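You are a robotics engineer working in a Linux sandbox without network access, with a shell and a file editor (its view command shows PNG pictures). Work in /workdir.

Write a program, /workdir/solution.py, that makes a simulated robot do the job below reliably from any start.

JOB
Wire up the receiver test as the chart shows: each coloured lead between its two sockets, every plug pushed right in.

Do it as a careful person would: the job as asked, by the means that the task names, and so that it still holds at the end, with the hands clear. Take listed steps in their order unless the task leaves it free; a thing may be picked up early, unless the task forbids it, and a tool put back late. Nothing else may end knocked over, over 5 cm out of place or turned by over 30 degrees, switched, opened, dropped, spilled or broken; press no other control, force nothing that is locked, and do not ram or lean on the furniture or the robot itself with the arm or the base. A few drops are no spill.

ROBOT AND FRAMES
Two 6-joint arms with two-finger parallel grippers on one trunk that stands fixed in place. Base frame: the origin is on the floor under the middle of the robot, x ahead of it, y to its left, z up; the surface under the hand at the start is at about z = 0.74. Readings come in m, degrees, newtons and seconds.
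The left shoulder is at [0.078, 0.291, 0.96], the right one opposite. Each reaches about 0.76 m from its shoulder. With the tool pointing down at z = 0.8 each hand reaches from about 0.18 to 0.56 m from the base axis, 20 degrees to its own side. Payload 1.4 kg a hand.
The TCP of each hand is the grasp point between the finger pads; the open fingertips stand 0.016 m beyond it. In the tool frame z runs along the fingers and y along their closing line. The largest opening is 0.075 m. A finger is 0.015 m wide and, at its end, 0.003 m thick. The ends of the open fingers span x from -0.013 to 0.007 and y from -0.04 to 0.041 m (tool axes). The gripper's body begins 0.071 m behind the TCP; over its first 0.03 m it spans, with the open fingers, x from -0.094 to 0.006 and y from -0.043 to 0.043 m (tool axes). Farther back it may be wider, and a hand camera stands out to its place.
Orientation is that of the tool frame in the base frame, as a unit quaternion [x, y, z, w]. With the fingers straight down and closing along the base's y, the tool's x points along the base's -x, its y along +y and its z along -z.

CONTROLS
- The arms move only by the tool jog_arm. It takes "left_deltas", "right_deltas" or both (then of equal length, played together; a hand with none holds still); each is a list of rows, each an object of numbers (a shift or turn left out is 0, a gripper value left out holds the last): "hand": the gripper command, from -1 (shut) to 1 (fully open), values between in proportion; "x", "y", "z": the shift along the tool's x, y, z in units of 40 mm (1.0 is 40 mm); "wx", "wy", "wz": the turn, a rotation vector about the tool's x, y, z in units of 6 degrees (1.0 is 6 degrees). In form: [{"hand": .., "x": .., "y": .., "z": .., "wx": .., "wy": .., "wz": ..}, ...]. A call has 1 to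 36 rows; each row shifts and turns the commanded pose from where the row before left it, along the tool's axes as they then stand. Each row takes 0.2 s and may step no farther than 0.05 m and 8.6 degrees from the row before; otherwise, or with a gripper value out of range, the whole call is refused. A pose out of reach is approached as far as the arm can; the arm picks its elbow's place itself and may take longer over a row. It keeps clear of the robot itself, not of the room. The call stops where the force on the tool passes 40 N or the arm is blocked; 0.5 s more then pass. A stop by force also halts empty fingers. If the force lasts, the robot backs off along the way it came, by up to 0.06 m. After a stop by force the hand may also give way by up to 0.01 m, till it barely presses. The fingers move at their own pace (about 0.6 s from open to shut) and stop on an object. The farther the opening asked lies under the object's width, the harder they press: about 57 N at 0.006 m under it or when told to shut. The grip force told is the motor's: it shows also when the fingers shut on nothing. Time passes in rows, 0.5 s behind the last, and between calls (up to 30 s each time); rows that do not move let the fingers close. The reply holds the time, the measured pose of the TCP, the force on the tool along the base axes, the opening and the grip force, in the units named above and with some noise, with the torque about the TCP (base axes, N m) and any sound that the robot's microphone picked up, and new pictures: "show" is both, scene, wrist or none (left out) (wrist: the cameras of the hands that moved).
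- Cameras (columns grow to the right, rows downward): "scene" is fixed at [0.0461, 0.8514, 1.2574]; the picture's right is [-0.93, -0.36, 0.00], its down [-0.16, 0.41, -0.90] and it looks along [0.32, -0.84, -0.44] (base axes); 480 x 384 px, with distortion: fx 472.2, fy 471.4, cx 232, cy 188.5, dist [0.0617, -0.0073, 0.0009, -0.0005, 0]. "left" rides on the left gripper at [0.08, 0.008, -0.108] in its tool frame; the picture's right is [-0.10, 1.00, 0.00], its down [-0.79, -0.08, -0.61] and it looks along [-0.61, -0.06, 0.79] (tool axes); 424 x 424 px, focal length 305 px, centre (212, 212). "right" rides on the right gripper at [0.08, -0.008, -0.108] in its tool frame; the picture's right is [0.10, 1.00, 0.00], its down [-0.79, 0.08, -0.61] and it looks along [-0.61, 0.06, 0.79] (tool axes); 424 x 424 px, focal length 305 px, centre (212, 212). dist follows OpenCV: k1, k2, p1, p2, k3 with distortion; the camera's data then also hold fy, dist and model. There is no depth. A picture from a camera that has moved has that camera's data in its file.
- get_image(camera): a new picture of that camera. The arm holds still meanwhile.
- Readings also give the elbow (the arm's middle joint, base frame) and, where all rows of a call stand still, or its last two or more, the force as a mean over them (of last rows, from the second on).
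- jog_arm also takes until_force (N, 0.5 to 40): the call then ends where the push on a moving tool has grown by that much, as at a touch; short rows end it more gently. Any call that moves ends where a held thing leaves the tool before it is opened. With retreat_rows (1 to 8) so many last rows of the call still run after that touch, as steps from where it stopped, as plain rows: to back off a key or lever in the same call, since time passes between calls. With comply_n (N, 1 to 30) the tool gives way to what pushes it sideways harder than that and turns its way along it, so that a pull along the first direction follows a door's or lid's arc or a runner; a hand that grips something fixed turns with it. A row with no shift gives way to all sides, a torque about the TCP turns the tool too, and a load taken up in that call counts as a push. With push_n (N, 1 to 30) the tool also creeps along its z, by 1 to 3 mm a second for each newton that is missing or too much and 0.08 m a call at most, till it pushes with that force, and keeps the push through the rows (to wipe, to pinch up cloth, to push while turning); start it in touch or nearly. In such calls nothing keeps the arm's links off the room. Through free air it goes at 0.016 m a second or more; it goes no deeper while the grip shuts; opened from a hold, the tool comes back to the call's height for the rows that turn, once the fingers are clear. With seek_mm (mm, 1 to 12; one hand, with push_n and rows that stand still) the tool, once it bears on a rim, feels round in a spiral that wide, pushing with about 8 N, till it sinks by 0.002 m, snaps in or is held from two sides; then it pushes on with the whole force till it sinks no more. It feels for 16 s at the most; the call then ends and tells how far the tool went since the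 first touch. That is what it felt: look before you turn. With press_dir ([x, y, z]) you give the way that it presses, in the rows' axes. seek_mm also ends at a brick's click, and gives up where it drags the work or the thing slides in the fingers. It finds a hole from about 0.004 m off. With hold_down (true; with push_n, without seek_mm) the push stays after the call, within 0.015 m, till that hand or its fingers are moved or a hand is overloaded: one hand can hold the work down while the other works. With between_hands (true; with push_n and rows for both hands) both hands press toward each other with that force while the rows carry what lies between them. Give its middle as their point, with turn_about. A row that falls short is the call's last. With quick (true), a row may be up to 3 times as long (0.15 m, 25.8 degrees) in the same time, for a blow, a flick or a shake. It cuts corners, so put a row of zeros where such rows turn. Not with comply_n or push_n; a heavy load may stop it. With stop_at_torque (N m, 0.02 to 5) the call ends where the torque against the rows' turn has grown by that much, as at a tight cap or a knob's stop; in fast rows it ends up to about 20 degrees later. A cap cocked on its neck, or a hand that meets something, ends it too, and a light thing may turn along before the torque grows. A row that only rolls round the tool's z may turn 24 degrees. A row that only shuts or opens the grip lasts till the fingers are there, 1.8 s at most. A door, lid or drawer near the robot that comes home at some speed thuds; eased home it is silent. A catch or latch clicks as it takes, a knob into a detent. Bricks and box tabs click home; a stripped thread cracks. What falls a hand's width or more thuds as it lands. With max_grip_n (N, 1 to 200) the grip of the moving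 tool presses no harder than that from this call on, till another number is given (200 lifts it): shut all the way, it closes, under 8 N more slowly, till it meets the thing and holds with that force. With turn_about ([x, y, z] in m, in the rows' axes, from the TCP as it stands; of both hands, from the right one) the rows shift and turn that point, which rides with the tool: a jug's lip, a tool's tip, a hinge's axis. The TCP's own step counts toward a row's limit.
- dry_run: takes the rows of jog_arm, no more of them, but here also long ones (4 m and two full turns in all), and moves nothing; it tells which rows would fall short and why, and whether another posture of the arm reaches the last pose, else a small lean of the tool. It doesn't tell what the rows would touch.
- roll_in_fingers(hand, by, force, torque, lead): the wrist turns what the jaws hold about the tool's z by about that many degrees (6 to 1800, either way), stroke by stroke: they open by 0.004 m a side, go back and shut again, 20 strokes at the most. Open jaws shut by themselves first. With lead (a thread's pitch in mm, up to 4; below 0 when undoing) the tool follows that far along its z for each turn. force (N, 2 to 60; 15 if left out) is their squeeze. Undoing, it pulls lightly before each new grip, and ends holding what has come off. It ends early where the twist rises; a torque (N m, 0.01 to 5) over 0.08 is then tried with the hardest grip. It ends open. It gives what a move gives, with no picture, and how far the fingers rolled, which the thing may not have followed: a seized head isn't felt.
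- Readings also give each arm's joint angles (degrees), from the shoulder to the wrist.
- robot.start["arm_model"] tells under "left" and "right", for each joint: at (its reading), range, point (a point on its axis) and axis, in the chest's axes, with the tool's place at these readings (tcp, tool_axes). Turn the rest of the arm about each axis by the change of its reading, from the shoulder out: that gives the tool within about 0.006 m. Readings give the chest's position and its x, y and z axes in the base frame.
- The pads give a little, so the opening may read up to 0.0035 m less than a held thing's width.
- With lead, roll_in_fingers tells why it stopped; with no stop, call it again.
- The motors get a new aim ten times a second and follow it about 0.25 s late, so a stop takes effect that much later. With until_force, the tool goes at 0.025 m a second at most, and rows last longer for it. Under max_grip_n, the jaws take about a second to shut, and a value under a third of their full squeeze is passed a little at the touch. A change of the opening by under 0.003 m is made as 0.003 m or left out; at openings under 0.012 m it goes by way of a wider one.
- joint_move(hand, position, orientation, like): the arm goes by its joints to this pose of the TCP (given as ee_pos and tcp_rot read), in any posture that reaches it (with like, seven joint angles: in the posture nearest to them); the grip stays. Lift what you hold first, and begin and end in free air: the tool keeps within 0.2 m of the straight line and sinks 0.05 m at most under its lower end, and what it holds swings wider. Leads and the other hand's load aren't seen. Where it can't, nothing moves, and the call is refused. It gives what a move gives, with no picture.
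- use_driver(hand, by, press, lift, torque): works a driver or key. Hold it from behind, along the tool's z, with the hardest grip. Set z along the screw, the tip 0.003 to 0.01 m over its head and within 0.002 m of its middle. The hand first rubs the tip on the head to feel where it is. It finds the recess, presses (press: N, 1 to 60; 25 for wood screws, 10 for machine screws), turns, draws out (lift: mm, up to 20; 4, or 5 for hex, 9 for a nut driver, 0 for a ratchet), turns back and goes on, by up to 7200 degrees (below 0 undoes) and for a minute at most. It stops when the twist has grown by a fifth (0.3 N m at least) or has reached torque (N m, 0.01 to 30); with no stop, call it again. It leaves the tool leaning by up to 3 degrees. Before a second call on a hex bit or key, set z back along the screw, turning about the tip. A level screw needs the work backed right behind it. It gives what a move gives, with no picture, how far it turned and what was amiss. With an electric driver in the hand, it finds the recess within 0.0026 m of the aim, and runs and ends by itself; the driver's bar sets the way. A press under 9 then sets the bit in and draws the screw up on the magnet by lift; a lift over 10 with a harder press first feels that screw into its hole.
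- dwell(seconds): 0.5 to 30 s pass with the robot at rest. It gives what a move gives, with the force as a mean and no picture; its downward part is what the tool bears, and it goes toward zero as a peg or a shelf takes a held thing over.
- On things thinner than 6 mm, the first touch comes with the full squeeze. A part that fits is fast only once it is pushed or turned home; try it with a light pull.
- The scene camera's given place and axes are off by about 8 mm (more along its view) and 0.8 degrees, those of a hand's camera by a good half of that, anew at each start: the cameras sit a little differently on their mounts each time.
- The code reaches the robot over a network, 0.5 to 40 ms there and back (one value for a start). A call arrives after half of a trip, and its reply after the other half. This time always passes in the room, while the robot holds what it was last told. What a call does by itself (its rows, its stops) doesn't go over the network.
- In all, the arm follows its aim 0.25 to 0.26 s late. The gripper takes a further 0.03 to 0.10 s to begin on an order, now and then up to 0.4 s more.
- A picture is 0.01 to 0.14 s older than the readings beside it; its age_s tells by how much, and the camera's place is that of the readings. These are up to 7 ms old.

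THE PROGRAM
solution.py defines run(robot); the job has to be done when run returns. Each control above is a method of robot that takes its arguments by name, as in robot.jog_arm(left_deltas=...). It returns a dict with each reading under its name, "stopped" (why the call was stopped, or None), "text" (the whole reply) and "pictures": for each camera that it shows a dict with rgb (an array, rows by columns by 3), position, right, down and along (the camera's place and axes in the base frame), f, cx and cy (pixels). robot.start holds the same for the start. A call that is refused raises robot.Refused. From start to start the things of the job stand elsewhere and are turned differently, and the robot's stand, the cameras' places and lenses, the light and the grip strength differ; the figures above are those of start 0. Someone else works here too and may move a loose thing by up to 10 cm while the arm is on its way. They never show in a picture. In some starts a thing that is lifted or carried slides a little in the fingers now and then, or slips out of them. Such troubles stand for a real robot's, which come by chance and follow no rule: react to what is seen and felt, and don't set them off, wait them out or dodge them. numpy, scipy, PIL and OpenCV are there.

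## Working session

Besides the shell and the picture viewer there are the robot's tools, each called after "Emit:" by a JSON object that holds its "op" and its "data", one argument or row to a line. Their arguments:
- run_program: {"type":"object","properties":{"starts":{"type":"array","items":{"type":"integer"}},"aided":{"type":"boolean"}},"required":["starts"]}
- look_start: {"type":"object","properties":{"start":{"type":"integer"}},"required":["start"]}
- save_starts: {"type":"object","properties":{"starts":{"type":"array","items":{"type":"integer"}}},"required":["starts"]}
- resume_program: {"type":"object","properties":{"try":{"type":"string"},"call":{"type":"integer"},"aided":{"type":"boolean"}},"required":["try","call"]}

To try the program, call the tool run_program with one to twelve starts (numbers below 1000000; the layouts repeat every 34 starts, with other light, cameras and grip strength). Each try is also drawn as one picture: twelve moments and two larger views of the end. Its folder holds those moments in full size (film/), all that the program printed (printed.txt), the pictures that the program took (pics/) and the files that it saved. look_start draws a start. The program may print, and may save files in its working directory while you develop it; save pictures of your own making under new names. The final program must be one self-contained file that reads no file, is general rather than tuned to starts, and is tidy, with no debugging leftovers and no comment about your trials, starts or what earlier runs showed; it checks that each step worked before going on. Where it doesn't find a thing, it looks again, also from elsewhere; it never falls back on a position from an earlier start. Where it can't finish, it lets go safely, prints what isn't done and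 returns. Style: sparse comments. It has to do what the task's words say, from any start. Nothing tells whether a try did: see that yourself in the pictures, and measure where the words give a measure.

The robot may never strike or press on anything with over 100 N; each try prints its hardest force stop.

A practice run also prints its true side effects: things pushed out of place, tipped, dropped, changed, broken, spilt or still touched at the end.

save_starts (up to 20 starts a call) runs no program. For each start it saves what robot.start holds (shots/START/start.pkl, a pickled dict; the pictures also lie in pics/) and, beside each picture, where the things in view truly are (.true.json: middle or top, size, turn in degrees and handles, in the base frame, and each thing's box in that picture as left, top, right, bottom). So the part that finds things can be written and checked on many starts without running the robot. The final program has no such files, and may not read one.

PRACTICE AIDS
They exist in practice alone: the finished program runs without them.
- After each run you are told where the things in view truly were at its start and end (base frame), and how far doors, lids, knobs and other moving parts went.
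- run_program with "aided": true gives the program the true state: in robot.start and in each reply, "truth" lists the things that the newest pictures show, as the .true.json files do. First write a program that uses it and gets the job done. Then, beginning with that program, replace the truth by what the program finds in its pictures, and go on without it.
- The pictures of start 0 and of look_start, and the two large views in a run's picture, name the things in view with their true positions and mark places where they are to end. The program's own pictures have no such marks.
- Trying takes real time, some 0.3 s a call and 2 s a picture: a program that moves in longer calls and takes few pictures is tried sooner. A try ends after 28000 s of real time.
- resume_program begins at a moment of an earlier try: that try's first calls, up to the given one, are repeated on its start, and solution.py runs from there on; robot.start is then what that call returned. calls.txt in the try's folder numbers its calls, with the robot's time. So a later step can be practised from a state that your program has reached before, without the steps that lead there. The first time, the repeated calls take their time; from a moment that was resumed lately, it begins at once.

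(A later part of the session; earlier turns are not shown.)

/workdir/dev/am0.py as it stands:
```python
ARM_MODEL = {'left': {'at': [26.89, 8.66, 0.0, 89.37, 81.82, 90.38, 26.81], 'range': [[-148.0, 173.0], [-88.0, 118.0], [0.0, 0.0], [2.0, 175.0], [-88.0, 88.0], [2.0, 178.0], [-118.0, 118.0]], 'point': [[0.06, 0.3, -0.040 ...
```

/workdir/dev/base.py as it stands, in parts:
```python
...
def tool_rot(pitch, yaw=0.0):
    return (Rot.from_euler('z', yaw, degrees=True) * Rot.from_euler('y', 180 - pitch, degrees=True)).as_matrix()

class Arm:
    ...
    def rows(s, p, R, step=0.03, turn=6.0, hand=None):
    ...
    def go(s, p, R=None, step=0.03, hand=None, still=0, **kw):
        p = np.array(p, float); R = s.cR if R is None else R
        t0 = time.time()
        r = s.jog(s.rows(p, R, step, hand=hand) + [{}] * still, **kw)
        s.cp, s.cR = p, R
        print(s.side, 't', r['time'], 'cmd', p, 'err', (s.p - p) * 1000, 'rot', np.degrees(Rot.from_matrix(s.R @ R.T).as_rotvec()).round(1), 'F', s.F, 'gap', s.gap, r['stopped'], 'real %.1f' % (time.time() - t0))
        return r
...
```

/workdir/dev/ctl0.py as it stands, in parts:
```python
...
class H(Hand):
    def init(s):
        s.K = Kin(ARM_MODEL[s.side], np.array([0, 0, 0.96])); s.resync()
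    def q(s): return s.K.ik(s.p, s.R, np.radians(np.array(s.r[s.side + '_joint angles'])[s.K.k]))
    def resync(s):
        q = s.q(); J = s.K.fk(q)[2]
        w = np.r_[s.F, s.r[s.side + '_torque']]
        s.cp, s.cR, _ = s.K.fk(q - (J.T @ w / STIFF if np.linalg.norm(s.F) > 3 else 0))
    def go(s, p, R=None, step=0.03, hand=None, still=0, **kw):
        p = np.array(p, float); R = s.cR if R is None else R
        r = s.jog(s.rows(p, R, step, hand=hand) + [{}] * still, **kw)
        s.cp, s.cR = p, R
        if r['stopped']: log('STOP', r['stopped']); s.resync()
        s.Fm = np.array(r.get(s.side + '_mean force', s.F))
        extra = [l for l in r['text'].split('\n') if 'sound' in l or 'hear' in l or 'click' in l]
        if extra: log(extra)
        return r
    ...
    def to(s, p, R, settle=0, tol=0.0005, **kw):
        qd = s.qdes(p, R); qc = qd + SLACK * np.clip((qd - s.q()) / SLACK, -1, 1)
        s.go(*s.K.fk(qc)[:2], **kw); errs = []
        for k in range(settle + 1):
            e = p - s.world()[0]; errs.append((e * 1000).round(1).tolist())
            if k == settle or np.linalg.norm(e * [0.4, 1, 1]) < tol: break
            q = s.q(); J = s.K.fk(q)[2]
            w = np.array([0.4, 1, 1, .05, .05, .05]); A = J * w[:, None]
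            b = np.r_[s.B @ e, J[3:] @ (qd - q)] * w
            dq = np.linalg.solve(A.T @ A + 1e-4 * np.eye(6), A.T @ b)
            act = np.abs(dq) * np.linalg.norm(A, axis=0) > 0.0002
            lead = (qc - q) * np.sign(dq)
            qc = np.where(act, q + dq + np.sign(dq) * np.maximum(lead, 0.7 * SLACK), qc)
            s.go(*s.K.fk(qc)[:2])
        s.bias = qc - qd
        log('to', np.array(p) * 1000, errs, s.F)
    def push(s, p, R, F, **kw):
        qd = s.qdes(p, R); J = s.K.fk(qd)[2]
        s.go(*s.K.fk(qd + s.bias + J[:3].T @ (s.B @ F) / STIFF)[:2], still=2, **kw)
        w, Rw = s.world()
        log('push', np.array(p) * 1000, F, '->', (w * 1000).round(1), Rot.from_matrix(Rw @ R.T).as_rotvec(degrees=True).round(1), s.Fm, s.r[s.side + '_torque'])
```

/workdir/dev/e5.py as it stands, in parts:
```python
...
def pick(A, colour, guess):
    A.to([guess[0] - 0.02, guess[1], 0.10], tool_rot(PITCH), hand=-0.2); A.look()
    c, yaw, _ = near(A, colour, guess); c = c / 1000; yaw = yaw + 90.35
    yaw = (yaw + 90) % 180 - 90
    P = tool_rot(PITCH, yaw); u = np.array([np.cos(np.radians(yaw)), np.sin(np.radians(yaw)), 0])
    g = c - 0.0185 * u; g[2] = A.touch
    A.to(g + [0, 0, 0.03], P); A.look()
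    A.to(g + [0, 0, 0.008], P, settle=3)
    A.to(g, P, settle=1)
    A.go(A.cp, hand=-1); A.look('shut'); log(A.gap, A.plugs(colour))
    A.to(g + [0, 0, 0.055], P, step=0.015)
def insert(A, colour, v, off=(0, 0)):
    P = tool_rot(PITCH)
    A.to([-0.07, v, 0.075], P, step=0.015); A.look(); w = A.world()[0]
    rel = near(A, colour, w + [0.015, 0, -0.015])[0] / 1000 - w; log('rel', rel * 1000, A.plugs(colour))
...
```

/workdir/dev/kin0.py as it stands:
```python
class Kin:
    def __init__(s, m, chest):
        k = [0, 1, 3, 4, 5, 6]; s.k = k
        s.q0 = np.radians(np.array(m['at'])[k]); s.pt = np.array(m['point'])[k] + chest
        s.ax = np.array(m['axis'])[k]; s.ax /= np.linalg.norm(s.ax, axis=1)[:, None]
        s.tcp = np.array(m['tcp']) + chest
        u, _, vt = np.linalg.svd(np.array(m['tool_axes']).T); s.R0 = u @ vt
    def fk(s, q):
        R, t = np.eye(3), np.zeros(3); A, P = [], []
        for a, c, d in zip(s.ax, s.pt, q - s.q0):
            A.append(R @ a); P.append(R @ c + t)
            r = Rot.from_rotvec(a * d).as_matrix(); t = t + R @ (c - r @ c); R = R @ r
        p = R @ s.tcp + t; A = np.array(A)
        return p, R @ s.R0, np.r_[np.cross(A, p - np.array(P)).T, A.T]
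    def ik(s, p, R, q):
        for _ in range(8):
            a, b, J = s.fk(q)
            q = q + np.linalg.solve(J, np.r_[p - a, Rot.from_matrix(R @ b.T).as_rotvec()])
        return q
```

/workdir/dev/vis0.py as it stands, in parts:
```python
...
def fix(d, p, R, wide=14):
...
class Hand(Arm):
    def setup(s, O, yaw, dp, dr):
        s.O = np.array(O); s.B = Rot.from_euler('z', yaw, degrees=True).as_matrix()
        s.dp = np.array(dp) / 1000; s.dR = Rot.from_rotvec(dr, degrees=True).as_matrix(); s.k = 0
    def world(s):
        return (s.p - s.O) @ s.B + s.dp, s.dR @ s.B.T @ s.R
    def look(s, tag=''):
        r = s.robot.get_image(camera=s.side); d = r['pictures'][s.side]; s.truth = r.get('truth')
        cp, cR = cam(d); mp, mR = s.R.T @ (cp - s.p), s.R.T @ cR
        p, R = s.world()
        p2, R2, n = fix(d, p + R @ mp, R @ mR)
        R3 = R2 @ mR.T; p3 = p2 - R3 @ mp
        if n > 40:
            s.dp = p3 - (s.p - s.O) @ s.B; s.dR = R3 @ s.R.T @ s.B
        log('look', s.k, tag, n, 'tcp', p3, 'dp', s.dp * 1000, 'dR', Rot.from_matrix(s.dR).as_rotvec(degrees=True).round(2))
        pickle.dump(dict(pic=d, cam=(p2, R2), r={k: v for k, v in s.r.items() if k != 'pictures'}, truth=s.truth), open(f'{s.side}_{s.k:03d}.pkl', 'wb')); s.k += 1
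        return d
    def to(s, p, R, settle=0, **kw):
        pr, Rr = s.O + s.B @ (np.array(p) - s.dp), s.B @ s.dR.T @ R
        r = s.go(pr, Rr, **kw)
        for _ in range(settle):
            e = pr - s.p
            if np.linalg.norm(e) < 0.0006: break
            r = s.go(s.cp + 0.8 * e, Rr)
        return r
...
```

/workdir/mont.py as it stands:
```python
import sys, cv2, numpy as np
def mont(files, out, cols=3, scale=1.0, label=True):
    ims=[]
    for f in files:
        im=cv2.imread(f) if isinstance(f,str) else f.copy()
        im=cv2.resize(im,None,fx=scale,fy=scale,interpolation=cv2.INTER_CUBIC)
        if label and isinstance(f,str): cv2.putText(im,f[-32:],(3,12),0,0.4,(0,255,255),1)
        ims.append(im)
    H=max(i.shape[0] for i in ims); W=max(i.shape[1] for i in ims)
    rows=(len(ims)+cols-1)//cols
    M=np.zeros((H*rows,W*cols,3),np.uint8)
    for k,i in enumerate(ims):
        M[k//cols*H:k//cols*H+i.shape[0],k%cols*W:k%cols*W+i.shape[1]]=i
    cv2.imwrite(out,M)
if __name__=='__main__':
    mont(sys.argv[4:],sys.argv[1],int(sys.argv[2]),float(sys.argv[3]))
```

```bash
cd /workdir; R=$(ls -d runs/* | tail -1); cat $R/log.txt | sed 's/array//g; s/  */ /g' | cut -c1-210; P=$R/pics; python3 mont.py v/a.png 3 1.3 $(ls $P/*_left.png | sed -n '3p;6p;11p;14p;15p') $(ls $P/*_scene.png | tail -1)
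```

```text
to [-82. 84. 100.] [[-0.9, 0.8, -4.8]] [0.2 0.2 0.7]
look 0 190 tcp [-0.0811 0.0825 0.1043] dp [-1.5155 0.9295 7.9693] dR [ 0.89 0.39 -2.15]
to [-81.0135 83.8067 54.5 ] [[1.1, -0.2, -21.4]] [ 0.4 0.6 -1.2]
look 1 167 tcp [-0.0825 0.0841 0.0763] dp [-1.8912 0.9836 8.3736] dR [ 0.88 0.5 -2.1 ]
to [-81.0135 83.8067 32.5 ] [[1.5, -0.3, -43.8], [1.5, -0.3, -43.8], [1.6, -0.3, -43.8], [1.6, -0.3, -43.7]] [0.4 0.4 1. ]
to [-81.0135 83.8067 24.5 ] [[-34.1, 33.4, -141.2], [61.3, -56.7, -93.1]] [-0.1 -1.2 0.9]
look 2 shut 207 tcp [-0.142 0.1407 0.1169] dp [-1.5101 0.65 8.0496] dR [ 0.67 0.2 -2.41]
0.0 [(([-62.5138, 83.9197, 6. ]), -90.0, 90), (([-62.1595, 25.9208, 6. ]), -90.0, 90)]
to [-81.0135 83.8067 79.5 ] [[-36.0, 36.2, -147.9]] [-1.1 1. 0. ]
to [-70. 192. 75.] [[-35.4, 36.3, -143.2]] [-0.6 -0.1 -0.2]
look 3 109 tcp [-0.0347 0.1548 0.2172] dp [-1.6712 -0.2316 6.9674] dR [ 1. -0.19 -2.33]
rel [ -27.7951 -70.8497 -211.1674] [(([-62.5138, 83.9197, 6. ]), -90.0, 90), (([-62.1595, 25.9208, 6. ]), -90.0, 90)]
to [ -9.2049 262.8497 264.1674] [[-33.1, 29.5, -143.0], [146.8, 18.5, 65.9], [-146.0, -98.1, -211.3]] [-0.8 0.2 0.4]
look 4 0 tcp [nan nan nan] dp [-1.6712 -0.2316 6.9674] dR [ 1. -0.19 -2.33]
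to [ -5.2049 262.8497 264.1674] [[-35.3, 29.5, -149.3], [158.2, 23.4, 62.3], [-166.0, -124.4, -281.2], [160.6, -15.4, -74.8], [162.9, -15.7, -72.7]] [0.6 0. 1. ]
look 5 183 tcp [-0.1629 0.2796 0.3379] dp [3.4793 0.7965 8.0109] dR [ 0.65 -0.34 -2.31]
[(([-62.5138, 83.9197, 6. ]), -90.0, 90), (([-62.1595, 25.9208, 6. ]), -90.0, 90)]
push [ -5.2049 262.8497 264.1674] [1, 0, 0] -> [-162.6 281.6 334.1] [-0. 14.9 4.8] [0.74 0.32 0.68] [0.01, 0.02, 0.01]
push [ -5.2049 262.8497 264.1674] [2, 0, 0] -> [-157.7 282. 334.4] [-0.1 13.7 4.8] [-0.08 -0.43 -0.03] [0.0, 0.02, 0.02]
push [ -5.2049 262.8497 264.1674] [3, 0, 0] -> [-150.9 282.1 335.2] [-0. 12.2 4.7] [-0.17 0.27 -0.73] [-0.01, 0.01, 0.01]
look 6 174 tcp [-0.1525 0.2818 0.3349] dp [1.8941 0.5447 7.7273] dR [ 0.74 -0.39 -2.34]
[(([-62.5138, 83.9197, 6. ]), -90.0, 90), (([-62.1595, 25.9208, 6. ]), -90.0, 90)]
push [ -5.2049 262.8497 264.1674] [4, 0, 0] -> [-146.8 281.3 337.6] [-0.2 11.1 4.6] [-0.48 -0.31 -1.23] [-0.01, -0.02, 0.01]
push [ -5.2049 262.8497 264.1674] [5, 0, 0] -> [-140.5 281. 339.2] [-0.3 9.7 4.7] [-0.37 0.02 -0.66] [-0.01, 0.02, 0.0]
push [ -5.2049 262.8497 264.1674] [6, 0, 0] -> [-134.3 281.3 341.1] [-0.4 8.2 4.5] [-0.58 -0.15 -0.57] [0.0, 0.01, 0.03]
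look 7 160 tcp [-0.135 0.2824 0.3408] dp [1.2343 1.6745 7.3913] dR [ 0.79 -0.42 -2.49]
[(([-62.5138, 83.9197, 6. ]), -90.0, 90), (([-62.1595, 25.9208, 6. ]), -90.0, 90)]
push [ -5.2049 262.8497 264.1674] [8, 0, 0] -> [-121.8 283. 346.2] [-0.5 5.3 4.4] [-0.38 -0.06 -0.86] [0.0, 0.05, 0.0]
push [ -5.2049 262.8497 264.1674] [10, 0, 0] -> [-110.5 282.7 351. ] [-0.9 2.7 4.6] [-0.17 0. -0.67] [-0.01, 0.04, -0.02]
look 8 96 tcp [-0.1096 0.2833 0.3503] dp [2.1261 2.2629 6.6896] dR [ 0.91 -0.19 -2.41]
[(([-62.5138, 83.9197, 6. ]), -90.0, 90), (([-62.1595, 25.9208, 6. ]), -90.0, 90)]
push [ -5.2049 262.8497 264.1674] [12, 0, 0] -> [-96.6 283.6 355.4] [-1. -0.2 4.7] [-0.36 -0.43 -0.32] [0.01, 0.02, 0.02]
push [ -5.2049 262.8497 264.1674] [14, 0, 0] -> [-85.2 282.9 360.7] [-1.3 -3. 4.4] [-0.48 -0.09 -0.7 ] [0.05, 0.0, 0.0]
look 9 0 tcp [nan nan nan] dp [2.1261 2.2629 6.6896] dR [ 0.91 -0.19 -2.41]
[(([-62.5138, 83.9197, 6. ]), -90.0, 90), (([-62.1595, 25.9208, 6. ]), -90.0, 90)]
push [ -5.2049 262.8497 264.1674] [16, 0, 0] -> [-73.2 282.7 367.8] [-1.7 -5.8 4.3] [-0.03 -0.03 -0.6 ] [-0.02, 0.04, 0.01]
push [ -5.2049 262.8497 264.1674] [18, 0, 0] -> [-62.5 282.7 374.6] [-1.7 -8.6 4.4] [-0.64 0.82 -0.66] [0.02, 0.01, -0.02]
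look 10 0 tcp [nan nan nan] dp [2.1261 2.2629 6.6896] dR [ 0.91 -0.19 -2.41]
[(([-62.5138, 83.9197, 6. ]), -90.0, 90), (([-62.1595, 25.9208, 6. ]), -90.0, 90)]
push [-63.488 262.8497 264.1674] [8, 0, 0] -> [-120.9 286.5 303.2] [-0.1 3.9 5.1] [ 0.06 -0.21 0.4 ] [0.01, -0.03, 0.0]
push [-63.488 262.8497 264.1674] [0, 0, 0] -> [-170.8 287. 287.5] [ 1. 15.2 5.2] [ 0.4 -0.28 0.54] [-0.02, -0.04, 0.02]
look 11 160 tcp [-0.1701 0.2846 0.2887] dp [ 2.8663 -0.1488 7.8584] dR [ 0.61 -0.3 -2.5 ]
[(([-62.5138, 83.9197, 6. ]), -90.0, 90), (([-62.1595, 25.9208, 6. ]), -90.0, 90)]
look 12 172 tcp [-0.1706 0.2844 0.2887] dp [ 2.603 -0.2563 7.9669] dR [ 0.61 -0.32 -2.47]
[(([-62.5138, 83.9197, 6. ]), -90.0, 90), (([-62.1595, 25.9208, 6. ]), -90.0, 90)]
to [-77.488 282.6734 414.5896] [[96.8, -6.7, 48.5]] [-0.5 -0.2 0.3]
look 13 164 tcp [-0.1743 0.2907 0.3661] dp [2.6018 1.0667 8.0315] dR [ 1.05 -0.31 -2.25]
[(([-62.5138, 83.9197, 6. ]), -90.0, 90), (([-62.1595, 25.9208, 6. ]), -90.0, 90)]
to [-90. 120. 200.] [[104.3, -5.0, 45.3]] [-0.3 0.5 0.5]
look 14 98 tcp [-0.1944 0.1245 0.1517] dp [2.5032 0.6063 5.0142] dR [-0.76 -0.96 -2.34]
```

View /workdir/v/a.png

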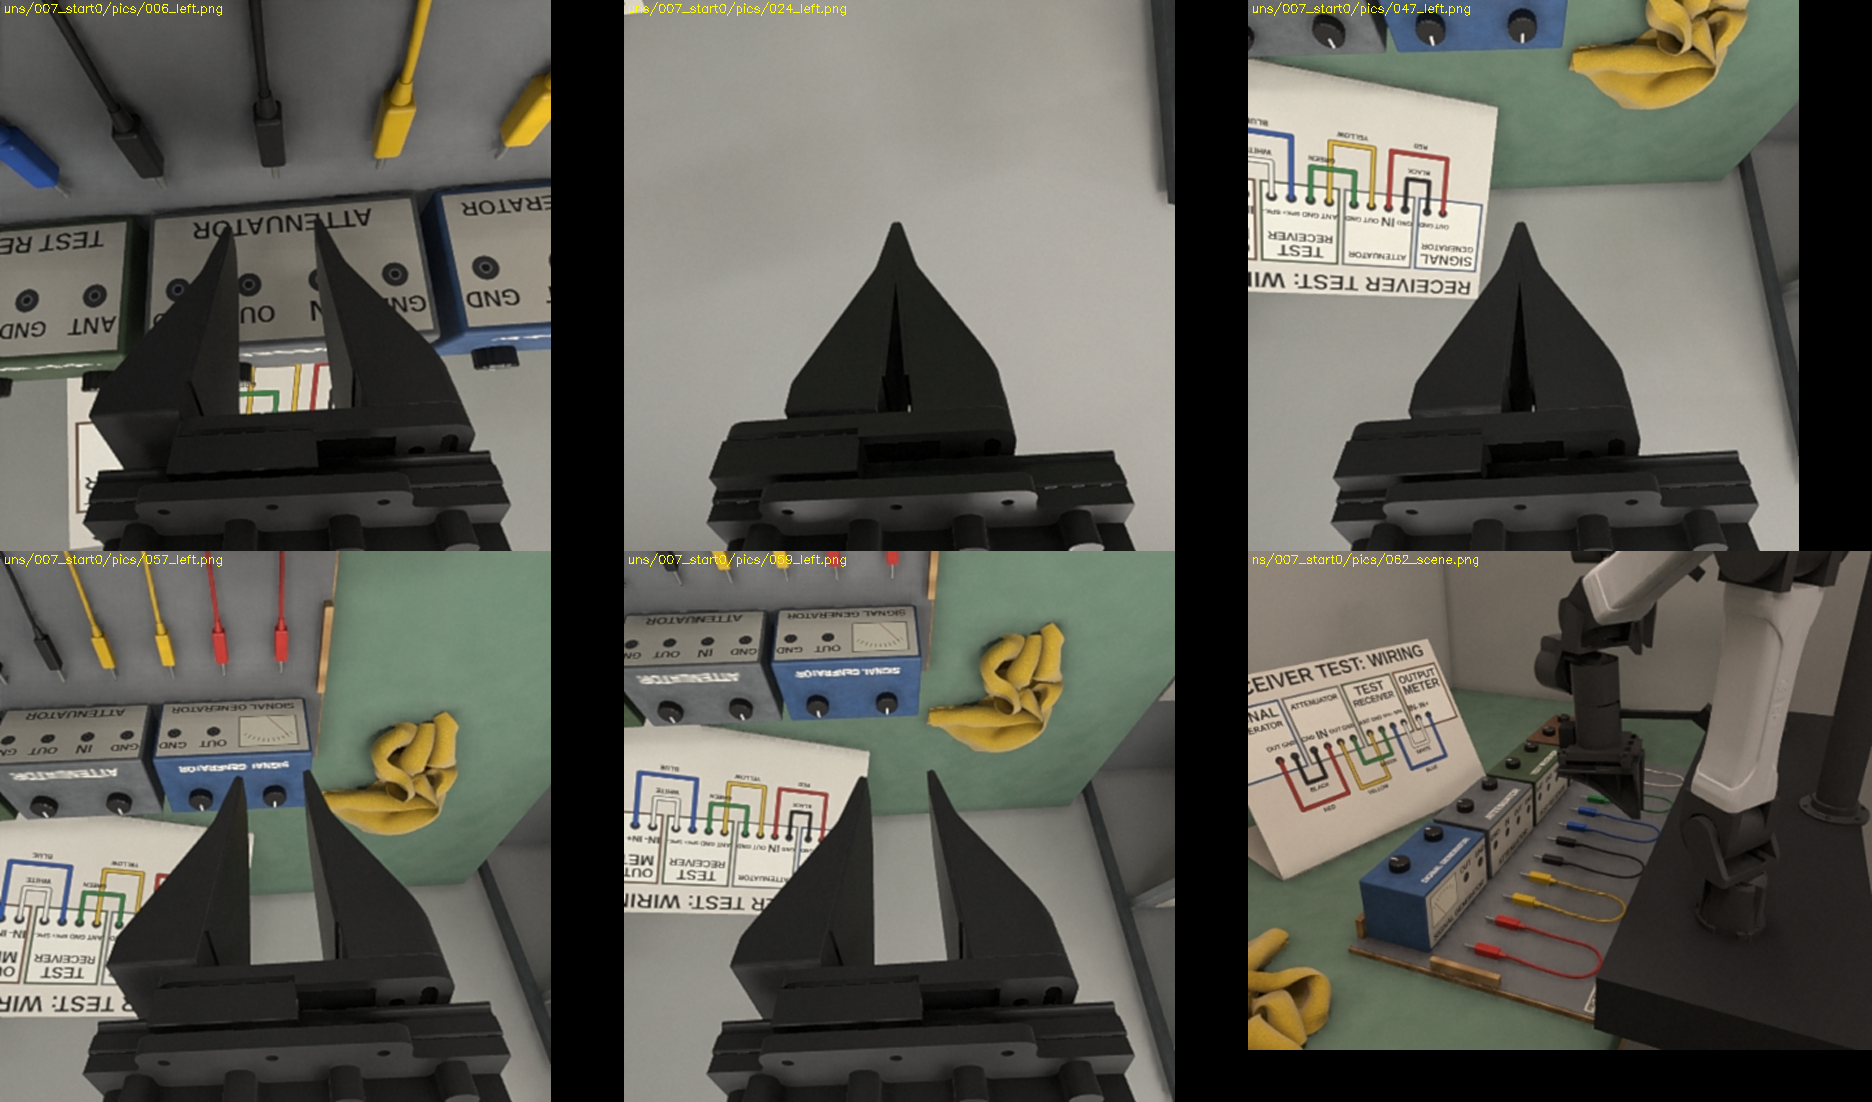

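```bash
cd /workdir/dev; cat > e6.py <<'E'
LOG = open('log.txt', 'w')
def log(*a): print(*a, file=LOG, flush=True)
def run(robot):
    L, Rr = Arm(robot, 'left'), Arm(robot, 'right')
    Rr.go([0.30, -0.45, 1.0], tool_rot(0))
    L.go([0.33, 0.11, 0.87], tool_rot(33))
    def dry(p, R):
        return robot.dry_run(left_deltas=L.rows(np.array(p), R, 1, 180))
    r = dry([0.31, 0.11, 0.767], tool_rot(33)); log(r)
    r = dry([0.38, 0.11, 0.767], tool_rot(33)); log(r)
    r = L.go([0.31, 0.11, 0.79], tool_rot(33)); log(r['text'])
    r = L.go([0.31, 0.11, 0.87], tool_rot(33)); log(r['text'][:150])
E
cat base.py e6.py > ../solution.py
```

```text
(no output)
```

Emit:
{"op": "run_program", "data": {
  "starts": [0],
  "aided": true
}}

```text
start 0: the program ran to its end; ended at 7 s after 6 calls; force stops 0; side effects: none; picture: runs/008_start0/film.png
truly, at the start (base frame, m): red test lead middle [0.244, 0.302, 0.753]; red banana plug middle [0.332, 0.331, 0.756], turned -90.0 degrees; red banana plug middle [0.331, 0.273, 0.756], turned -90.0 degrees; black test lead middle [0.243, 0.082, 0.753]; black banana plug middle [0.33, 0.111, 0.756], turned -90.0 degrees; black banana plug middle [0.33, 0.053, 0.756], turned -90.0 degrees; yellow test lead middle [0.243, 0.192, 0.753]; yellow banana plug middle [0.331, 0.221, 0.756], turned -90.0 degrees; yellow banana plug middle [0.331, 0.163, 0.756], turned -90.0 degrees; green test lead middle [0.241, -0.138, 0.753]; green banana plug middle [0.329, -0.109, 0.756], turned -90.0 degrees; green banana plug middle [0.329, -0.167, 0.756], turned -90.0 degrees; blue test lead middle [0.242, -0.028, 0.753]; blue banana plug middle [0.33, 0.001, 0.756], turned -90.0 degrees; blue banana plug middle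 [0.329, -0.057, 0.756], turned -90.0 degrees; white test lead middle [0.241, -0.248, 0.753]
truly, at the end (base frame, m): red test lead middle [0.244, 0.302, 0.753]; red banana plug middle [0.332, 0.331, 0.756], turned -90.0 degrees; red banana plug middle [0.331, 0.273, 0.756], turned -90.0 degrees; black test lead middle [0.243, 0.082, 0.753]; black banana plug middle [0.33, 0.111, 0.756], turned -90.0 degrees; black banana plug middle [0.33, 0.053, 0.756], turned -90.0 degrees; yellow test lead middle [0.243, 0.192, 0.753]; yellow banana plug middle [0.331, 0.221, 0.756], turned -90.0 degrees; yellow banana plug middle [0.331, 0.163, 0.756], turned -90.0 degrees; green test lead middle [0.241, -0.138, 0.753]; green banana plug middle [0.329, -0.109, 0.756], turned -90.0 degrees; green banana plug middle [0.329, -0.167, 0.756], turned -90.0 degrees; blue test lead middle [0.242, -0.028, 0.753]; blue banana plug middle [0.33, 0.001, 0.756], turned -90.0 degrees; blue banana plug middle [0.329, -0.057, 0.756], turned -90.0 degrees; white test lead middle [0.241, -0.248, 0.753]
right t 3.3 cmd [ 0.3  -0.45  1.  ] err [-1.5  0.  -0.2] rot [-0.3 -0.2  0.1] F [-1.8  0.1 -1.1] gap 0.075 None real 2.7
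left t 5.0 cmd [0.33 0.11 0.87] err [ 2.2 -0.6  4. ] rot [-0.4 -0.1 -0.1] F [ 0.8 -0.2  0.8] gap 0.075 None real 1.2
left t 6.2 cmd [0.31 0.11 0.79] err [ 6.4 -1.4 25.5] rot [-0.3  0.1 -0.2] F [0.5 0.8 0.4] gap 0.075 None real 0.6
left t 7.3 cmd [0.31 0.11 0.87] err [ 3.1  1.7 17.5] rot [ 0.3  1.  -0.2] F [-0.3 -0.1 -1.1] gap 0.075 None real 0.7
```

```bash
cd /workdir; R=$(ls -d runs/* | tail -1); cat $R/log.txt | cut -c1-900
```

```text
{'stopped': None, 'text': "left hand would fall short: row 1 (row 1: the arm would meet the robot's body; short by 0.035 m and 0.0 degrees; no clear posture reaches the last pose from here; it does with the tool turned by [-9.0, 11.0, -6.0] degrees about the base axes)", 'left hand would fall short': "row 1 (row 1: the arm would meet the robot's body; short by 0.035 m and 0.0 degrees; no clear posture reaches the last pose from here; it does with the tool turned by [-9.0, 11.0, -6.0] degrees about the base axes)", 'truth': [{'name': 'red test lead', 'centre': [0.244, 0.302, 0.753], 'corners': [[0.203, 0.323, 0.752], [0.203, 0.282, 0.752], [0.304, 0.273, 0.756], [0.305, 0.331, 0.756]], 'top_z': 0.756}, {'name': 'red banana plug', 'centre': [0.332, 0.331, 0.756], 'size': [0.012, 0.012, 0.058], 'yaw': -90.0, 'tilt': 90, 'foot_top_z': [0.75, 0.762]}, {'name': 'red banana plug', 'centre': [0.
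{'stopped': None, 'text': 'every row is in reach', 'every row is in reach': '', 'truth': [{'name': 'red test lead', 'centre': [0.244, 0.302, 0.753], 'corners': [[0.203, 0.323, 0.752], [0.203, 0.282, 0.752], [0.304, 0.273, 0.756], [0.305, 0.331, 0.756]], 'top_z': 0.756}, {'name': 'red banana plug', 'centre': [0.332, 0.331, 0.756], 'size': [0.012, 0.012, 0.058], 'yaw': -90.0, 'tilt': 90, 'foot_top_z': [0.75, 0.762]}, {'name': 'red banana plug', 'centre': [0.331, 0.273, 0.756], 'size': [0.012, 0.012, 0.058], 'yaw': -90.0, 'tilt': 90, 'foot_top_z': [0.75, 0.762]}, {'name': 'black test lead', 'centre': [0.243, 0.082, 0.753], 'corners': [[0.202, 0.103, 0.752], [0.202, 0.062, 0.752], [0.303, 0.053, 0.756], [0.303, 0.111, 0.756]], 'top_z': 0.756}, {'name': 'black banana plug', 'centre': [0.33, 0.111, 0.756], 'size': [0.012, 0.012, 0.058], 'yaw': -90.0, 'tilt': 90, 'foot_top_z': [0.75, 0.762]}, {
time: 6.2
left_ee_pos: [0.3164, 0.1086, 0.8155]
left_tcp_rot: [0.001, 0.959, -0.003, 0.283]
left_contact_force: [0.5, 0.8, 0.4]
left_torque: [-0.01, 0.03, -0.02]
left_finger_gap: 0.075
left_finger_force: 0.1
left_joint angles: [43.1, 9.7, 0.0, 137.8, 7.0, 111.4, 38.1]
left_elbow: [0.1071, 0.2557, 1.2201]
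left hand out of reach, approached as far as the arm can: row 3 (row 3: the arm would meet the robot's body; short by 0.023 m and 0.0 degrees)
right_ee_pos: [0.2982, -0.45, 1.0]
right_tcp_rot: [-0.001, 1.0, -0.003, 0.001]
right_contact_force: [-0.5, 0.3, -0.3]
right_torque: [-0.01, 0.01, -0.05]
right_finger_gap: 0.075
right_finger_force: 0.1
right_joint angles: [-27.8, 10.2, 0.0, 88.9, 80.6, 90.3, -27.9]
right_elbow: [0.1187, -0.3311, 1.2198]
left joints allow a turn about the tool's z of: [170.0, -80.0]
chest position: [-0.0001, -0.0001, 0.9601]
chest axes: [[1.0, 0.0, 0.0], [0.0, 1.0, 0.0], [0.0, 0.0, 1.0]]
time: 7.3
left_ee_pos: [0.3131, 0.1117, 0.8875]
left_tcp_rot: [0.002, 0.961, 0.002, 0.276]
left_contact_force: [-0.3, -0.1, -1.1]
left_torque: [-0.03,
```

```bash
cd /workdir/dev; cat > e6.py <<'E'
LOG = open('log.txt', 'w')
def log(*a): print(*a, file=LOG, flush=True)
def run(robot):
    L, Rr = Arm(robot, 'left'), Arm(robot, 'right')
    Rr.go([0.30, -0.5, 1.0], tool_rot(0))
    L.go([0.42, 0.15, 0.9], tool_rot(25))
    def ok(p, R):
        rows = L.rows(np.array([0.42, p[1], 0.85]), R, 1, 180)
        cp, cR = L.cp, L.cR; L.cp, L.cR = np.array([0.42, p[1], 0.85]), R
        rows += L.rows(np.array(p), R, 1, 180); L.cp, L.cR = cp, cR
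        return robot.dry_run(left_deltas=rows)['text'].startswith('every')
    def lim(y, z, R, bad):
        good = 0.42
        if not ok([good, y, z], R): return 0
        for _ in range(6):
            m = (good + bad) / 2
            if ok([m, y, z], R): good = m
            else: bad = m
        return round(good * 1000)
    for pitch in (0, 10, 15, 20, 25, 30, 35):
        log('pitch', pitch, [[lim(y, z, tool_rot(pitch), 0.16) for z in ((0.755, 0.775, 0.81, 0.84, 0.87, 0.9) if y == 0.1 else (0.765,))] for y in (0.1, 0.4)])
    for yaw in (-90, -60, -30, -15, 15, 30, 60, 90):
        log('yaw', yaw, [lim(y, 0.765, tool_rot(28, yaw), 0.16) for y in (-0.1, 0.1, 0.3)])
    log('far', [(y, lim(y, 0.81, tool_rot(30), 0.8)) for y in (-0.3, -0.25, -0.2, -0.15, -0.1, 0, 0.1, 0.3)])
E
cat base.py e6.py > ../solution.py
```

```text
(no output)
```

Emit:
{"op": "run_program", "data": {
  "starts": [0],
  "aided": true
}}

```text
start 0: the program ran to its end; ended at 10 s after 521 calls; force stops 0; side effects: none; picture: runs/009_start0/film.png
truly, at the start (base frame, m): red test lead middle [0.244, 0.302, 0.753]; red banana plug middle [0.332, 0.331, 0.756], turned -90.0 degrees; red banana plug middle [0.331, 0.273, 0.756], turned -90.0 degrees; black test lead middle [0.243, 0.082, 0.753]; black banana plug middle [0.33, 0.111, 0.756], turned -90.0 degrees; black banana plug middle [0.33, 0.053, 0.756], turned -90.0 degrees; yellow test lead middle [0.243, 0.192, 0.753]; yellow banana plug middle [0.331, 0.221, 0.756], turned -90.0 degrees; yellow banana plug middle [0.331, 0.163, 0.756], turned -90.0 degrees; green test lead middle [0.241, -0.138, 0.753]; green banana plug middle [0.329, -0.109, 0.756], turned -90.0 degrees; green banana plug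 middle [0.329, -0.167, 0.756], turned -90.0 degrees; blue test lead middle [0.242, -0.028, 0.753]; blue banana plug middle [0.33, 0.001, 0.756], turned -90.0 degrees; blue banana plug middle [0.329, -0.057, 0.756], turned -90.0 degrees; white test lead middle [0.241, -0.248, 0.753]
truly, at the end (base frame, m): red test lead middle [0.244, 0.302, 0.753]; red banana plug middle [0.332, 0.331, 0.756], turned -90.0 degrees; red banana plug middle [0.331, 0.273, 0.756], turned -90.0 degrees; black test lead middle [0.243, 0.082, 0.753]; black banana plug middle [0.33, 0.111, 0.756], turned -90.0 degrees; black banana plug middle [0.33, 0.053, 0.756], turned -90.0 degrees; yellow test lead middle [0.243, 0.192, 0.753]; yellow banana plug middle [0.331, 0.221, 0.756], turned -90.0 degrees; yellow banana plug middle [0.331, 0.163, 0.756], turned -90.0 degrees; green test lead middle [0.241, -0.138, 0.753]; green banana plug middle [0.329, -0.109, 0.756], turned -90.0 degrees; green banana plug middle [0.329, -0.167, 0.756], turned -90.0 degrees; blue test lead middle [0.242, -0.028, 0.753]; blue banana plug middle [0.33, 0.001, 0.756], turned -90.0 degrees; blue banana plug middle [0.329, -0.057, 0.756], turned -90.0 degrees; white test lead middle [0.241, -0.248, 0.753]
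right t 3.5 cmd [ 0.3 -0.5  1. ] err [-2.2  0.5  0.5] rot [-0.3 -0.1  0.1] F [-1.8  0.3 -1.1] gap 0.075 None real 1.9
left t 5.3 cmd [0.42 0.15 0.9 ] err [-0.5 -2.9  4.6] rot [-0.7  0.  -0.1] F [ 0.1 -0.5  0.5] gap 0.075 None real 0.8
```

```bash
cd /workdir; R=$(ls -d runs/* | tail -1); cat $R/log.txt | cut -c1-900
```

```text
pitch 0 [[168, 168, 168, 168, 168, 164], [172]]
pitch 10 [[282, 184, 180, 176, 168, 164], [274]]
pitch 15 [[294, 282, 184, 176, 168, 164], [294]]
pitch 20 [[302, 302, 188, 176, 164, 164], [302]]
pitch 25 [[310, 306, 192, 180, 164, 164], [310]]
pitch 30 [[314, 314, 298, 184, 164, 164], [314]]
pitch 35 [[318, 318, 318, 184, 164, 164], [318]]
yaw -90 [229, 229, 229]
yaw -60 [237, 237, 237]
yaw -30 [290, 290, 290]
yaw -15 [306, 306, 306]
yaw 15 [310, 310, 310]
yaw 30 [0, 302, 302]
yaw 60 [0, 253, 253]
yaw 90 [0, 0, 229]
far [(-0.3, 0), (-0.25, 0), (-0.2, 0), (-0.15, 0), (-0.1, 491), (0, 580), (0.1, 634), (0.3, 669)]
```

```bash
cd /workdir/dev
python3 - <<'E'
s=open('ctl0.py').read()
s=s.replace("if r['stopped']: log('STOP', r['stopped']); s.resync()","if r['stopped'] or 'out of reach' in r['text']: log('STOP', r['stopped'], [l for l in r['text'].split('\\n') if 'reach' in l]); s.resync()")
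s=s.replace("if k == settle or","if k == settle or np.linalg.norm(e) > 0.012 or").replace("ARM_MODEL[s.side]","(s.robot.start.get('arm_model') or ARM_MODEL)[s.side]")
open('ctl0.py','w').write(s)
s=open('vis0.py').read()
s=s.replace("def look(s, tag=''):","def look(s, tag='', wide=12):").replace("fix(d, p + R @ mp, R @ mR)","fix(d, p + R @ mp, R @ mR, wide)")
open('vis0.py','w').write(s)
s=open('e5.py').read()
s=s[:s.index('def run')]
s=s.replace("yaw = yaw + 90.35","yaw = yaw + 90 - A.yaw").replace("""    A.to(g + [0, 0, 0.008], P, settle=3)
    A.to(g, P, settle=1)
""","""    A.to(g + [0, 0, 0.008], P, settle=3)
    for k in range(8):
        A.push(g + [0, 0, 0.006 - 0.0015 * k], P, [0, 0, 0])
        if A.Fm[2] > 3: break
    g[2] = A.world()[0][2] + 0.0003; A.touch = g[2]
    A.to(g, P)
""")
s+='''
def board(robot):
    T = [t for t in robot.start['truth'] if t['name'] in ('red banana plug', 'green banana plug')]
    T.sort(key=lambda t: -t['centre'][1]); a, b = np.array(T[0]['centre']), np.array(T[-1]['centre'])
    u = (a - b) / np.linalg.norm(a - b); n = np.array([u[1], -u[0], 0])
    return a - 0.304 * u + 0.062 * n - [0, 0, 0.006], np.degrees(np.arctan2(n[1], n[0]))
def start(robot):
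    L, Rr = H(robot, 'left'), H(robot, 'right'); L.init(); Rr.init()
    O, yaw = board(robot)
    for A in (L, Rr): A.setup(O, yaw, [0, 0, 0], [0, 0, 0]); A.touch = 0.02; A.yaw = yaw
    Rr.go([0.30, -0.35, 1.0], tool_rot(0))
    L.to([-0.1, 0.12, 0.14], tool_rot(25)); L.look(wide=45); L.look()
    return L, Rr
'''
open('e5.py','w').write(s)
E
cat > e7.py <<'E'
def run(robot):
    L, Rr = start(robot)
    pick(L, 'black', np.array([-0.062, 0.084, 0.006])); insert(L, 'black', 0.192)
    L.to([-0.1, 0.12, 0.18], tool_rot(0)); L.look(); robot.get_image(camera='scene')
E
cat base.py vis0.py kin0.py am0.py ctl0.py e5.py e7.py > ../solution.py
```

```text
(no output)
```

Emit:
{"op": "run_program", "data": {
  "starts": [8],
  "aided": true
}}

```text
start 8: the program ran to its end; ended at 52 s after 63 calls; force stops 0; side effects: none; picture: runs/010_start8/film.png
truly, at the start (base frame, m): red test lead middle [0.344, 0.35, 0.753]; red banana plug middle [0.431, 0.381, 0.756], turned -89.0 degrees; red banana plug middle [0.432, 0.323, 0.756], turned -89.0 degrees; black test lead middle [0.348, 0.13, 0.753]; black banana plug middle [0.435, 0.161, 0.756], turned -89.0 degrees; black banana plug middle [0.436, 0.103, 0.756], turned -89.0 degrees; yellow test lead middle [0.346, 0.24, 0.753]; yellow banana plug middle [0.433, 0.271, 0.756], turned -89.0 degrees; yellow banana plug middle [0.434, 0.213, 0.756], turned -89.0 degrees; green test lead middle [0.351, -0.089, 0.753]; green banana plug middle [0.438, -0.059, 0.756], turned -89.0 degrees; green banana plug middle [0.439, -0.117, 0.756], turned -89.0 degrees; blue test lead middle [0.349, 0.02, 0.753]; blue banana plug middle [0.436, 0.051, 0.756], turned -89.0 degrees; blue banana plug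 middle [0.437, -0.007, 0.756], turned -89.0 degrees; white test lead middle [0.353, -0.199, 0.753]
truly, at the end (base frame, m): red test lead middle [0.344, 0.35, 0.753]; red banana plug middle [0.431, 0.381, 0.756], turned -89.0 degrees; red banana plug middle [0.432, 0.323, 0.756], turned -89.0 degrees; black test lead middle [0.378, 0.208, 0.758]; black banana plug middle [0.467, 0.275, 0.763], turned -69.0 degrees; black banana plug middle [0.44, 0.111, 0.756], turned -136.0 degrees; yellow test lead middle [0.346, 0.24, 0.753]; yellow banana plug middle [0.433, 0.271, 0.756], turned -89.0 degrees; yellow banana plug middle [0.434, 0.213, 0.756], turned -89.0 degrees; green test lead middle [0.351, -0.089, 0.753]; green banana plug middle [0.438, -0.059, 0.756], turned -89.0 degrees; green banana plug middle [0.439, -0.117, 0.756], turned -89.0 degrees; blue test lead middle [0.349, 0.02, 0.753]; blue banana plug middle [0.436, 0.051, 0.756], turned -89.0 degrees; blue banana plug middle [0.437, -0.007, 0.756], turned -89.0 degrees; white test lead middle [0.353, -0.199, 0.753]
```

```bash
cd /workdir; R=$(ls -d runs/* | tail -1); cat $R/log.txt | sed 's/array//g; s/  */ /g; s/\(\.[0-9][0-9]\)[0-9][0-9]\([] ,]\)/\1\2/g' | cut -c1-180; P=$R/pics; python3 mont.py v/a.png 3 1.2 $(ls $P/*_left.png | sed -n '6p;9p;14p;17p;18p') $(ls $P/*_scene.png | tail -1)
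```

```text
to [-100. 120. 140.] [[-0.2, 2.2, -0.6]] [ 1.6 -0.8 1. ]
look 0 55 tcp [-0.09 0.11 0.13] dp [ 1.529 2.10 -7.91] dR [-0.84 2.77 0.04]
look 1 249 tcp [-0.09 0.11 0.137 ] dp [ 1.10 1.40 -3.63] dR [-2.51 4.21 1.82]
to [-82. 84. 100.] [[-0.7, 2.8, -1.3]] [0.3 0.6 1.4]
look 2 217 tcp [-0.07 0.08 0.09] dp [ 3.13 3.35 -6.52] dR [-2.11 4.95 1.01]
to [-80.03 83.93 50. ] [[-1.8, 2.0, -1.2]] [-0.6 1.2 0.6]
look 3 158 tcp [-0.07 0.082 0.05] dp [ 2.68 3.39 -6.32] dR [-2.17 5.28 0.88]
to [-80.03 83.93 28. ] [[-2.9, 0.1, -2.3], [2.1, -0.5, 1.1], [0.6, -0.1, 0.7], [-1.7, 2.2, -1.3]] [ 0.1 -0.1 -0.5]
push [-80.03 83.93 26. ] [0, 0, 0] -> [-77.4 82.1 29.6] [-0.5 -0.5 0.1] [-0.35 0.02 -0.11] [0.05, 0.01, -0.04]
push [-80.03 83.93 24.5 ] [0, 0, 0] -> [-76.7 81.2 29.8] [-0.5 -0.9 -0.1] [-0.33 0.41 0.38] [0.01, 0.01, -0.03]
push [-80.03 83.93 23. ] [0, 0, 0] -> [-75.3 80.7 30.1] [-0.7 -1.1 0.1] [-0.53 0.16 0.76] [0.01, -0.01, 0.01]
push [-80.03 83.93 21.5 ] [0, 0, 0] -> [-75.3 80.5 29.4] [-0.7 -1.1 0.1] [-0.68 -0.03 0.51] [-0.04, 0.03, -0.02]
push [-80.03 83.93 20. ] [0, 0, 0] -> [-75.2 80.6 27.2] [-0.7 -1.1 0.1] [-0.35 0.21 0.82] [0.03, 0.01, 0.0]
push [-80.03 83.93 18.5 ] [0, 0, 0] -> [-73.7 80.7 26.5] [-0.9 -1.6 0.1] [-0.16 -0.11 0.59] [0.04, 0.03, -0.01]
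push [-80.03 83.93 17. ] [0, 0, 0] -> [-74.6 80.4 24.3] [-0.8 -1.2 0.1] [-0.23 0.32 0.65] [0.01, 0.02, -0.01]
push [-80.03 83.93 15.5 ] [0, 0, 0] -> [-74.3 80.6 22. ] [-0.8 -1.2 0.1] [ 0.2 -0.09 0.58] [-0.01, 0.01, -0.03]
to [-80.03 83.93 22.27] [[0.5, -1.2, 2.6]] [ 1. -0.4 0.3]
look 4 shut 97 tcp [-0.08 0.08 0.01] dp [ 1.82 3.03 -7.32] dR [-2.13 5.11 0.87]
0.01 [(([-61.486 , 86.96, 6. ]), -89.0, 90), (([-61.46, 25.95, 6. ]), -89.0, 90)]
to [-80.03 83.93 77.27] [[3.0, -1.9, 1.8]] [ 0.1 0.2 -0.4]
to [-70. 192. 75.] [[-0.1, -1.0, 0.9]] [ 0.4 -0.9 -0.8]
look 5 141 tcp [-0.06 0.18 0.07] dp [ 2.24 -2.28 -5.1 ] dR [-3.09 4.66 0.75]
rel [ 19.65 2.136 -13.3 ] [(([-49.83, 189.78, 63. ]), -89.0, 90), (([-59.36, 31.92, 7. ]), -130.0, 90)]
to [-56.65 189.864 66.3 ] [[1.2, -1.8, 0.0], [-1.3, -0.6, -0.4], [2.2, -0.1, 0.6]] [-0.7 -0.2 0.3]
look 6 133 tcp [-0.05 0.19 0.06] dp [ 1.77 -1.05 -5.71] dR [-3.18 4.49 0.98]
to [-52.65 189.864 66.3 ] [[0.5, -0.1, -0.8], [-0.6, -0.6, -0.6], [1.5, -1.3, 1.5], [0.9, -0.1, 0.8], [-0.2, -1.6, 0.6]] [-0.3 0.1 0. ]
look 7 126 tcp [-0.05 0.19 0.06] dp [ 1.69 -1.92 -6.06] dR [-3.09 4.36 0.89]
[(([-31.787 , 192.50, 53. ]), -89.0, 90), (([-58.33, 33.90, 6. ]), -134.0, 90)]
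push [-50.495 189.864 66.3 ] [1, 0, 0] -> [-50.2 190.5 67.5] [ 0.1 -0.4 -0.1] [-0.96 -0.14 0.28] [-0.03, 0.01, 0.02]
push [-48.19 189.864 66.3 ] [2, 0, 0] -> [-49.9 190.7 67.7] [ 0.1 -0.3 -0. ] [-2.63 -0.07 -0.73] [0.0, 0.01, 0.0]
push [-47.89 189.864 66.3 ] [3, 0, 0] -> [-49.7 190.7 67.9] [ 0.2 -0.4 -0.1] [-2.92 0.26 0.06] [-0.01, 0.09, 0.0]
look 8 129 tcp [-0.05 0.19 0.06] dp [ 0.82 -2.45 -6.55] dR [-3.17 4.41 0.87]
[(([-29.78, 192.46, 55. ]), -89.0, 90), (([-58.33, 33.90, 6. ]), -134.0, 90)]
push [-47.89 189.864 66.3 ] [4, 0, 0] -> [-50.1 190.2 67.7] [ 0.2 -0.3 -0.1] [-4.45 -0.25 -0.73] [-0.01, 0.04, 0.03]
push [-47.89 189.864 66.3 ] [5, 0, 0] -> [-49.8 189.8 68.1] [ 0.1 -0.4 -0. ] [-5.09 0.08 -0.98] [-0.01, 0.06, -0.01]
push [-47.766 189.864 66.3 ] [6, 0, 0] -> [-49.5 190.5 68.2] [ 0.1 -0.4 -0. ] [-6.36 0.08 -0.26] [0.03, 0.1, 0.02]
look 9 129 tcp [-0.05 0.18 0.06] dp [ 0.04 -3.08 -6.88] dR [-3.21 4.5 0.89]
[(([-29.78, 192.46, 56. ]), -89.0, 90), (([-58.33, 33.90, 6. ]), -135.0, 90)]
push [-47.766 189.864 66.3 ] [8, 0, 0] -> [-49.1 190.2 69.2] [ 0.1 -0.3 0. ] [-7.25 0.01 -1.23] [-0.01, 0.16, 0.0]
push [-47.12 189.864 66.3 ] [10, 0, 0] -> [-48.4 190.6 69.6] [ 0.1 -0.3 -0.1] [-11.75 0.05 0.5 ] [0.01, 0.11, 0.02]
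look 10 120 tcp [-0.05 0.18 0.06] dp [-1.95 -3.74 -7.59] dR [-3.38 4.53 0.98]
[(([-28.80, 191.45, 57. ]), -89.0, 90), (([-58.33, 33.90, 6. ]), -135.0, 90)]
push [-47.12 189.864 66.3 ] [12, 0, 0] -> [-49.6 190.4 69. ] [-0.4 -0.3 -0.2] [-13.58 -0.51 0.02] [0.0, 0.13, 0.01]
STOP stopped in row 3 (left hand): the arm was blocked; the commanded pose is now the measured one []
push [-47.12 189.864 66.3 ] [14, 0, 0] -> [-63.5 189.9 62.1] [-0.4 3.3 -0.4] [-15.53 0.08 0.86] [0.02, 0.04, -0.01]
look 11 134 tcp [-0.06 0.19 0.06] dp [-2.318 -2.438 -6.26] dR [-3.2 4.49 1.17]
[(([-39.786 , 192.62, 51. ]), -90.0, 87), (([-58.33, 33.90, 6. ]), -136.0, 90)]
STOP stopped in row 7 (left hand): the arm was blocked; the commanded pose is now the measured one []
push [-47.12 189.864 66.3 ] [16, 0, 0] -> [-59.5 191.5 66.7] [ 0. 1.4 -0.5] [-18.56 0.2 1.06] [0.0, 0.08, 0.03]
STOP stopped in row 8 (left hand): the arm was blocked; the commanded pose is now the measured one []
push [-47.12 189.864 66.3 ] [18, 0, 0] -> [-65.3 191.9 64.4] [ 0.2 3.1 -0.6] [-24.29 0.75 5.13] [0.03, -0.05, 0.0]
look 12 134 tcp [-0.06 0.19 0.06] dp [-2.26 -2.19 -6.09] dR [-3.18 4.39 1.17]
[(([-39.786 , 192.62, 53. ]), -90.0, 87), (([-58.33, 33.90, 6. ]), -136.0, 90)]
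push [-66.23 189.864 66.3 ] [8, 0, 0] -> [-51.6 190.3 70.1] [-0.3 -3.4 0.2] [-4.49 -0.53 -1.56] [0.03, 0.14, -0.02]
push [-66.23 189.864 66.3 ] [0, 0, 0] -> [-54. 189.7 69.7] [-0.3 -3.3 0. ] [ 0.39 0.13 -0.51] [-0.08, 0.0, 0.02]
look 13 128 tcp [-0.05 0.191 0.069 ] dp [ 0.80 -0.88 -6.81] dR [-3.19 4.16 0.93]
[(([-28.78, 192.45, 58. ]), -90.0, 93), (([-57.338 , 33.89, 6. ]), -136.0, 90)]
look 14 133 tcp [-0.04 0.19 0.06] dp [ 0.83 -0.92 -7.08] dR [-3.14 3.95 0.95]
[(([-27.70, 197.43, 13. ]), -69.0, 86), (([-57.338 , 33.89, 6. ]), -136.0, 90)]
to [-80.23 192.10 104.60] [[-15.7, -1.2, -6.7]] [-0.2 0.1 -0.4]
look 15 165 tcp [-0.06 0.19 0.11] dp [ 3.03 -0.32 -6.94] dR [-3.28 4.04 0.56]
[(([-27.70, 197.43, 13. ]), -69.0, 86), (([-57.338 , 33.89, 6. ]), -136.0, 90)]
to [-100. 120. 180.] [[-8.6, -1.1, -6.2]] [-2.5 -0.1 -1. ]
look 16 259 tcp [-0.09 0.12 0.19] dp [-0.23 2.01 -0.41] dR [-2.39 3.68 2.84]
```

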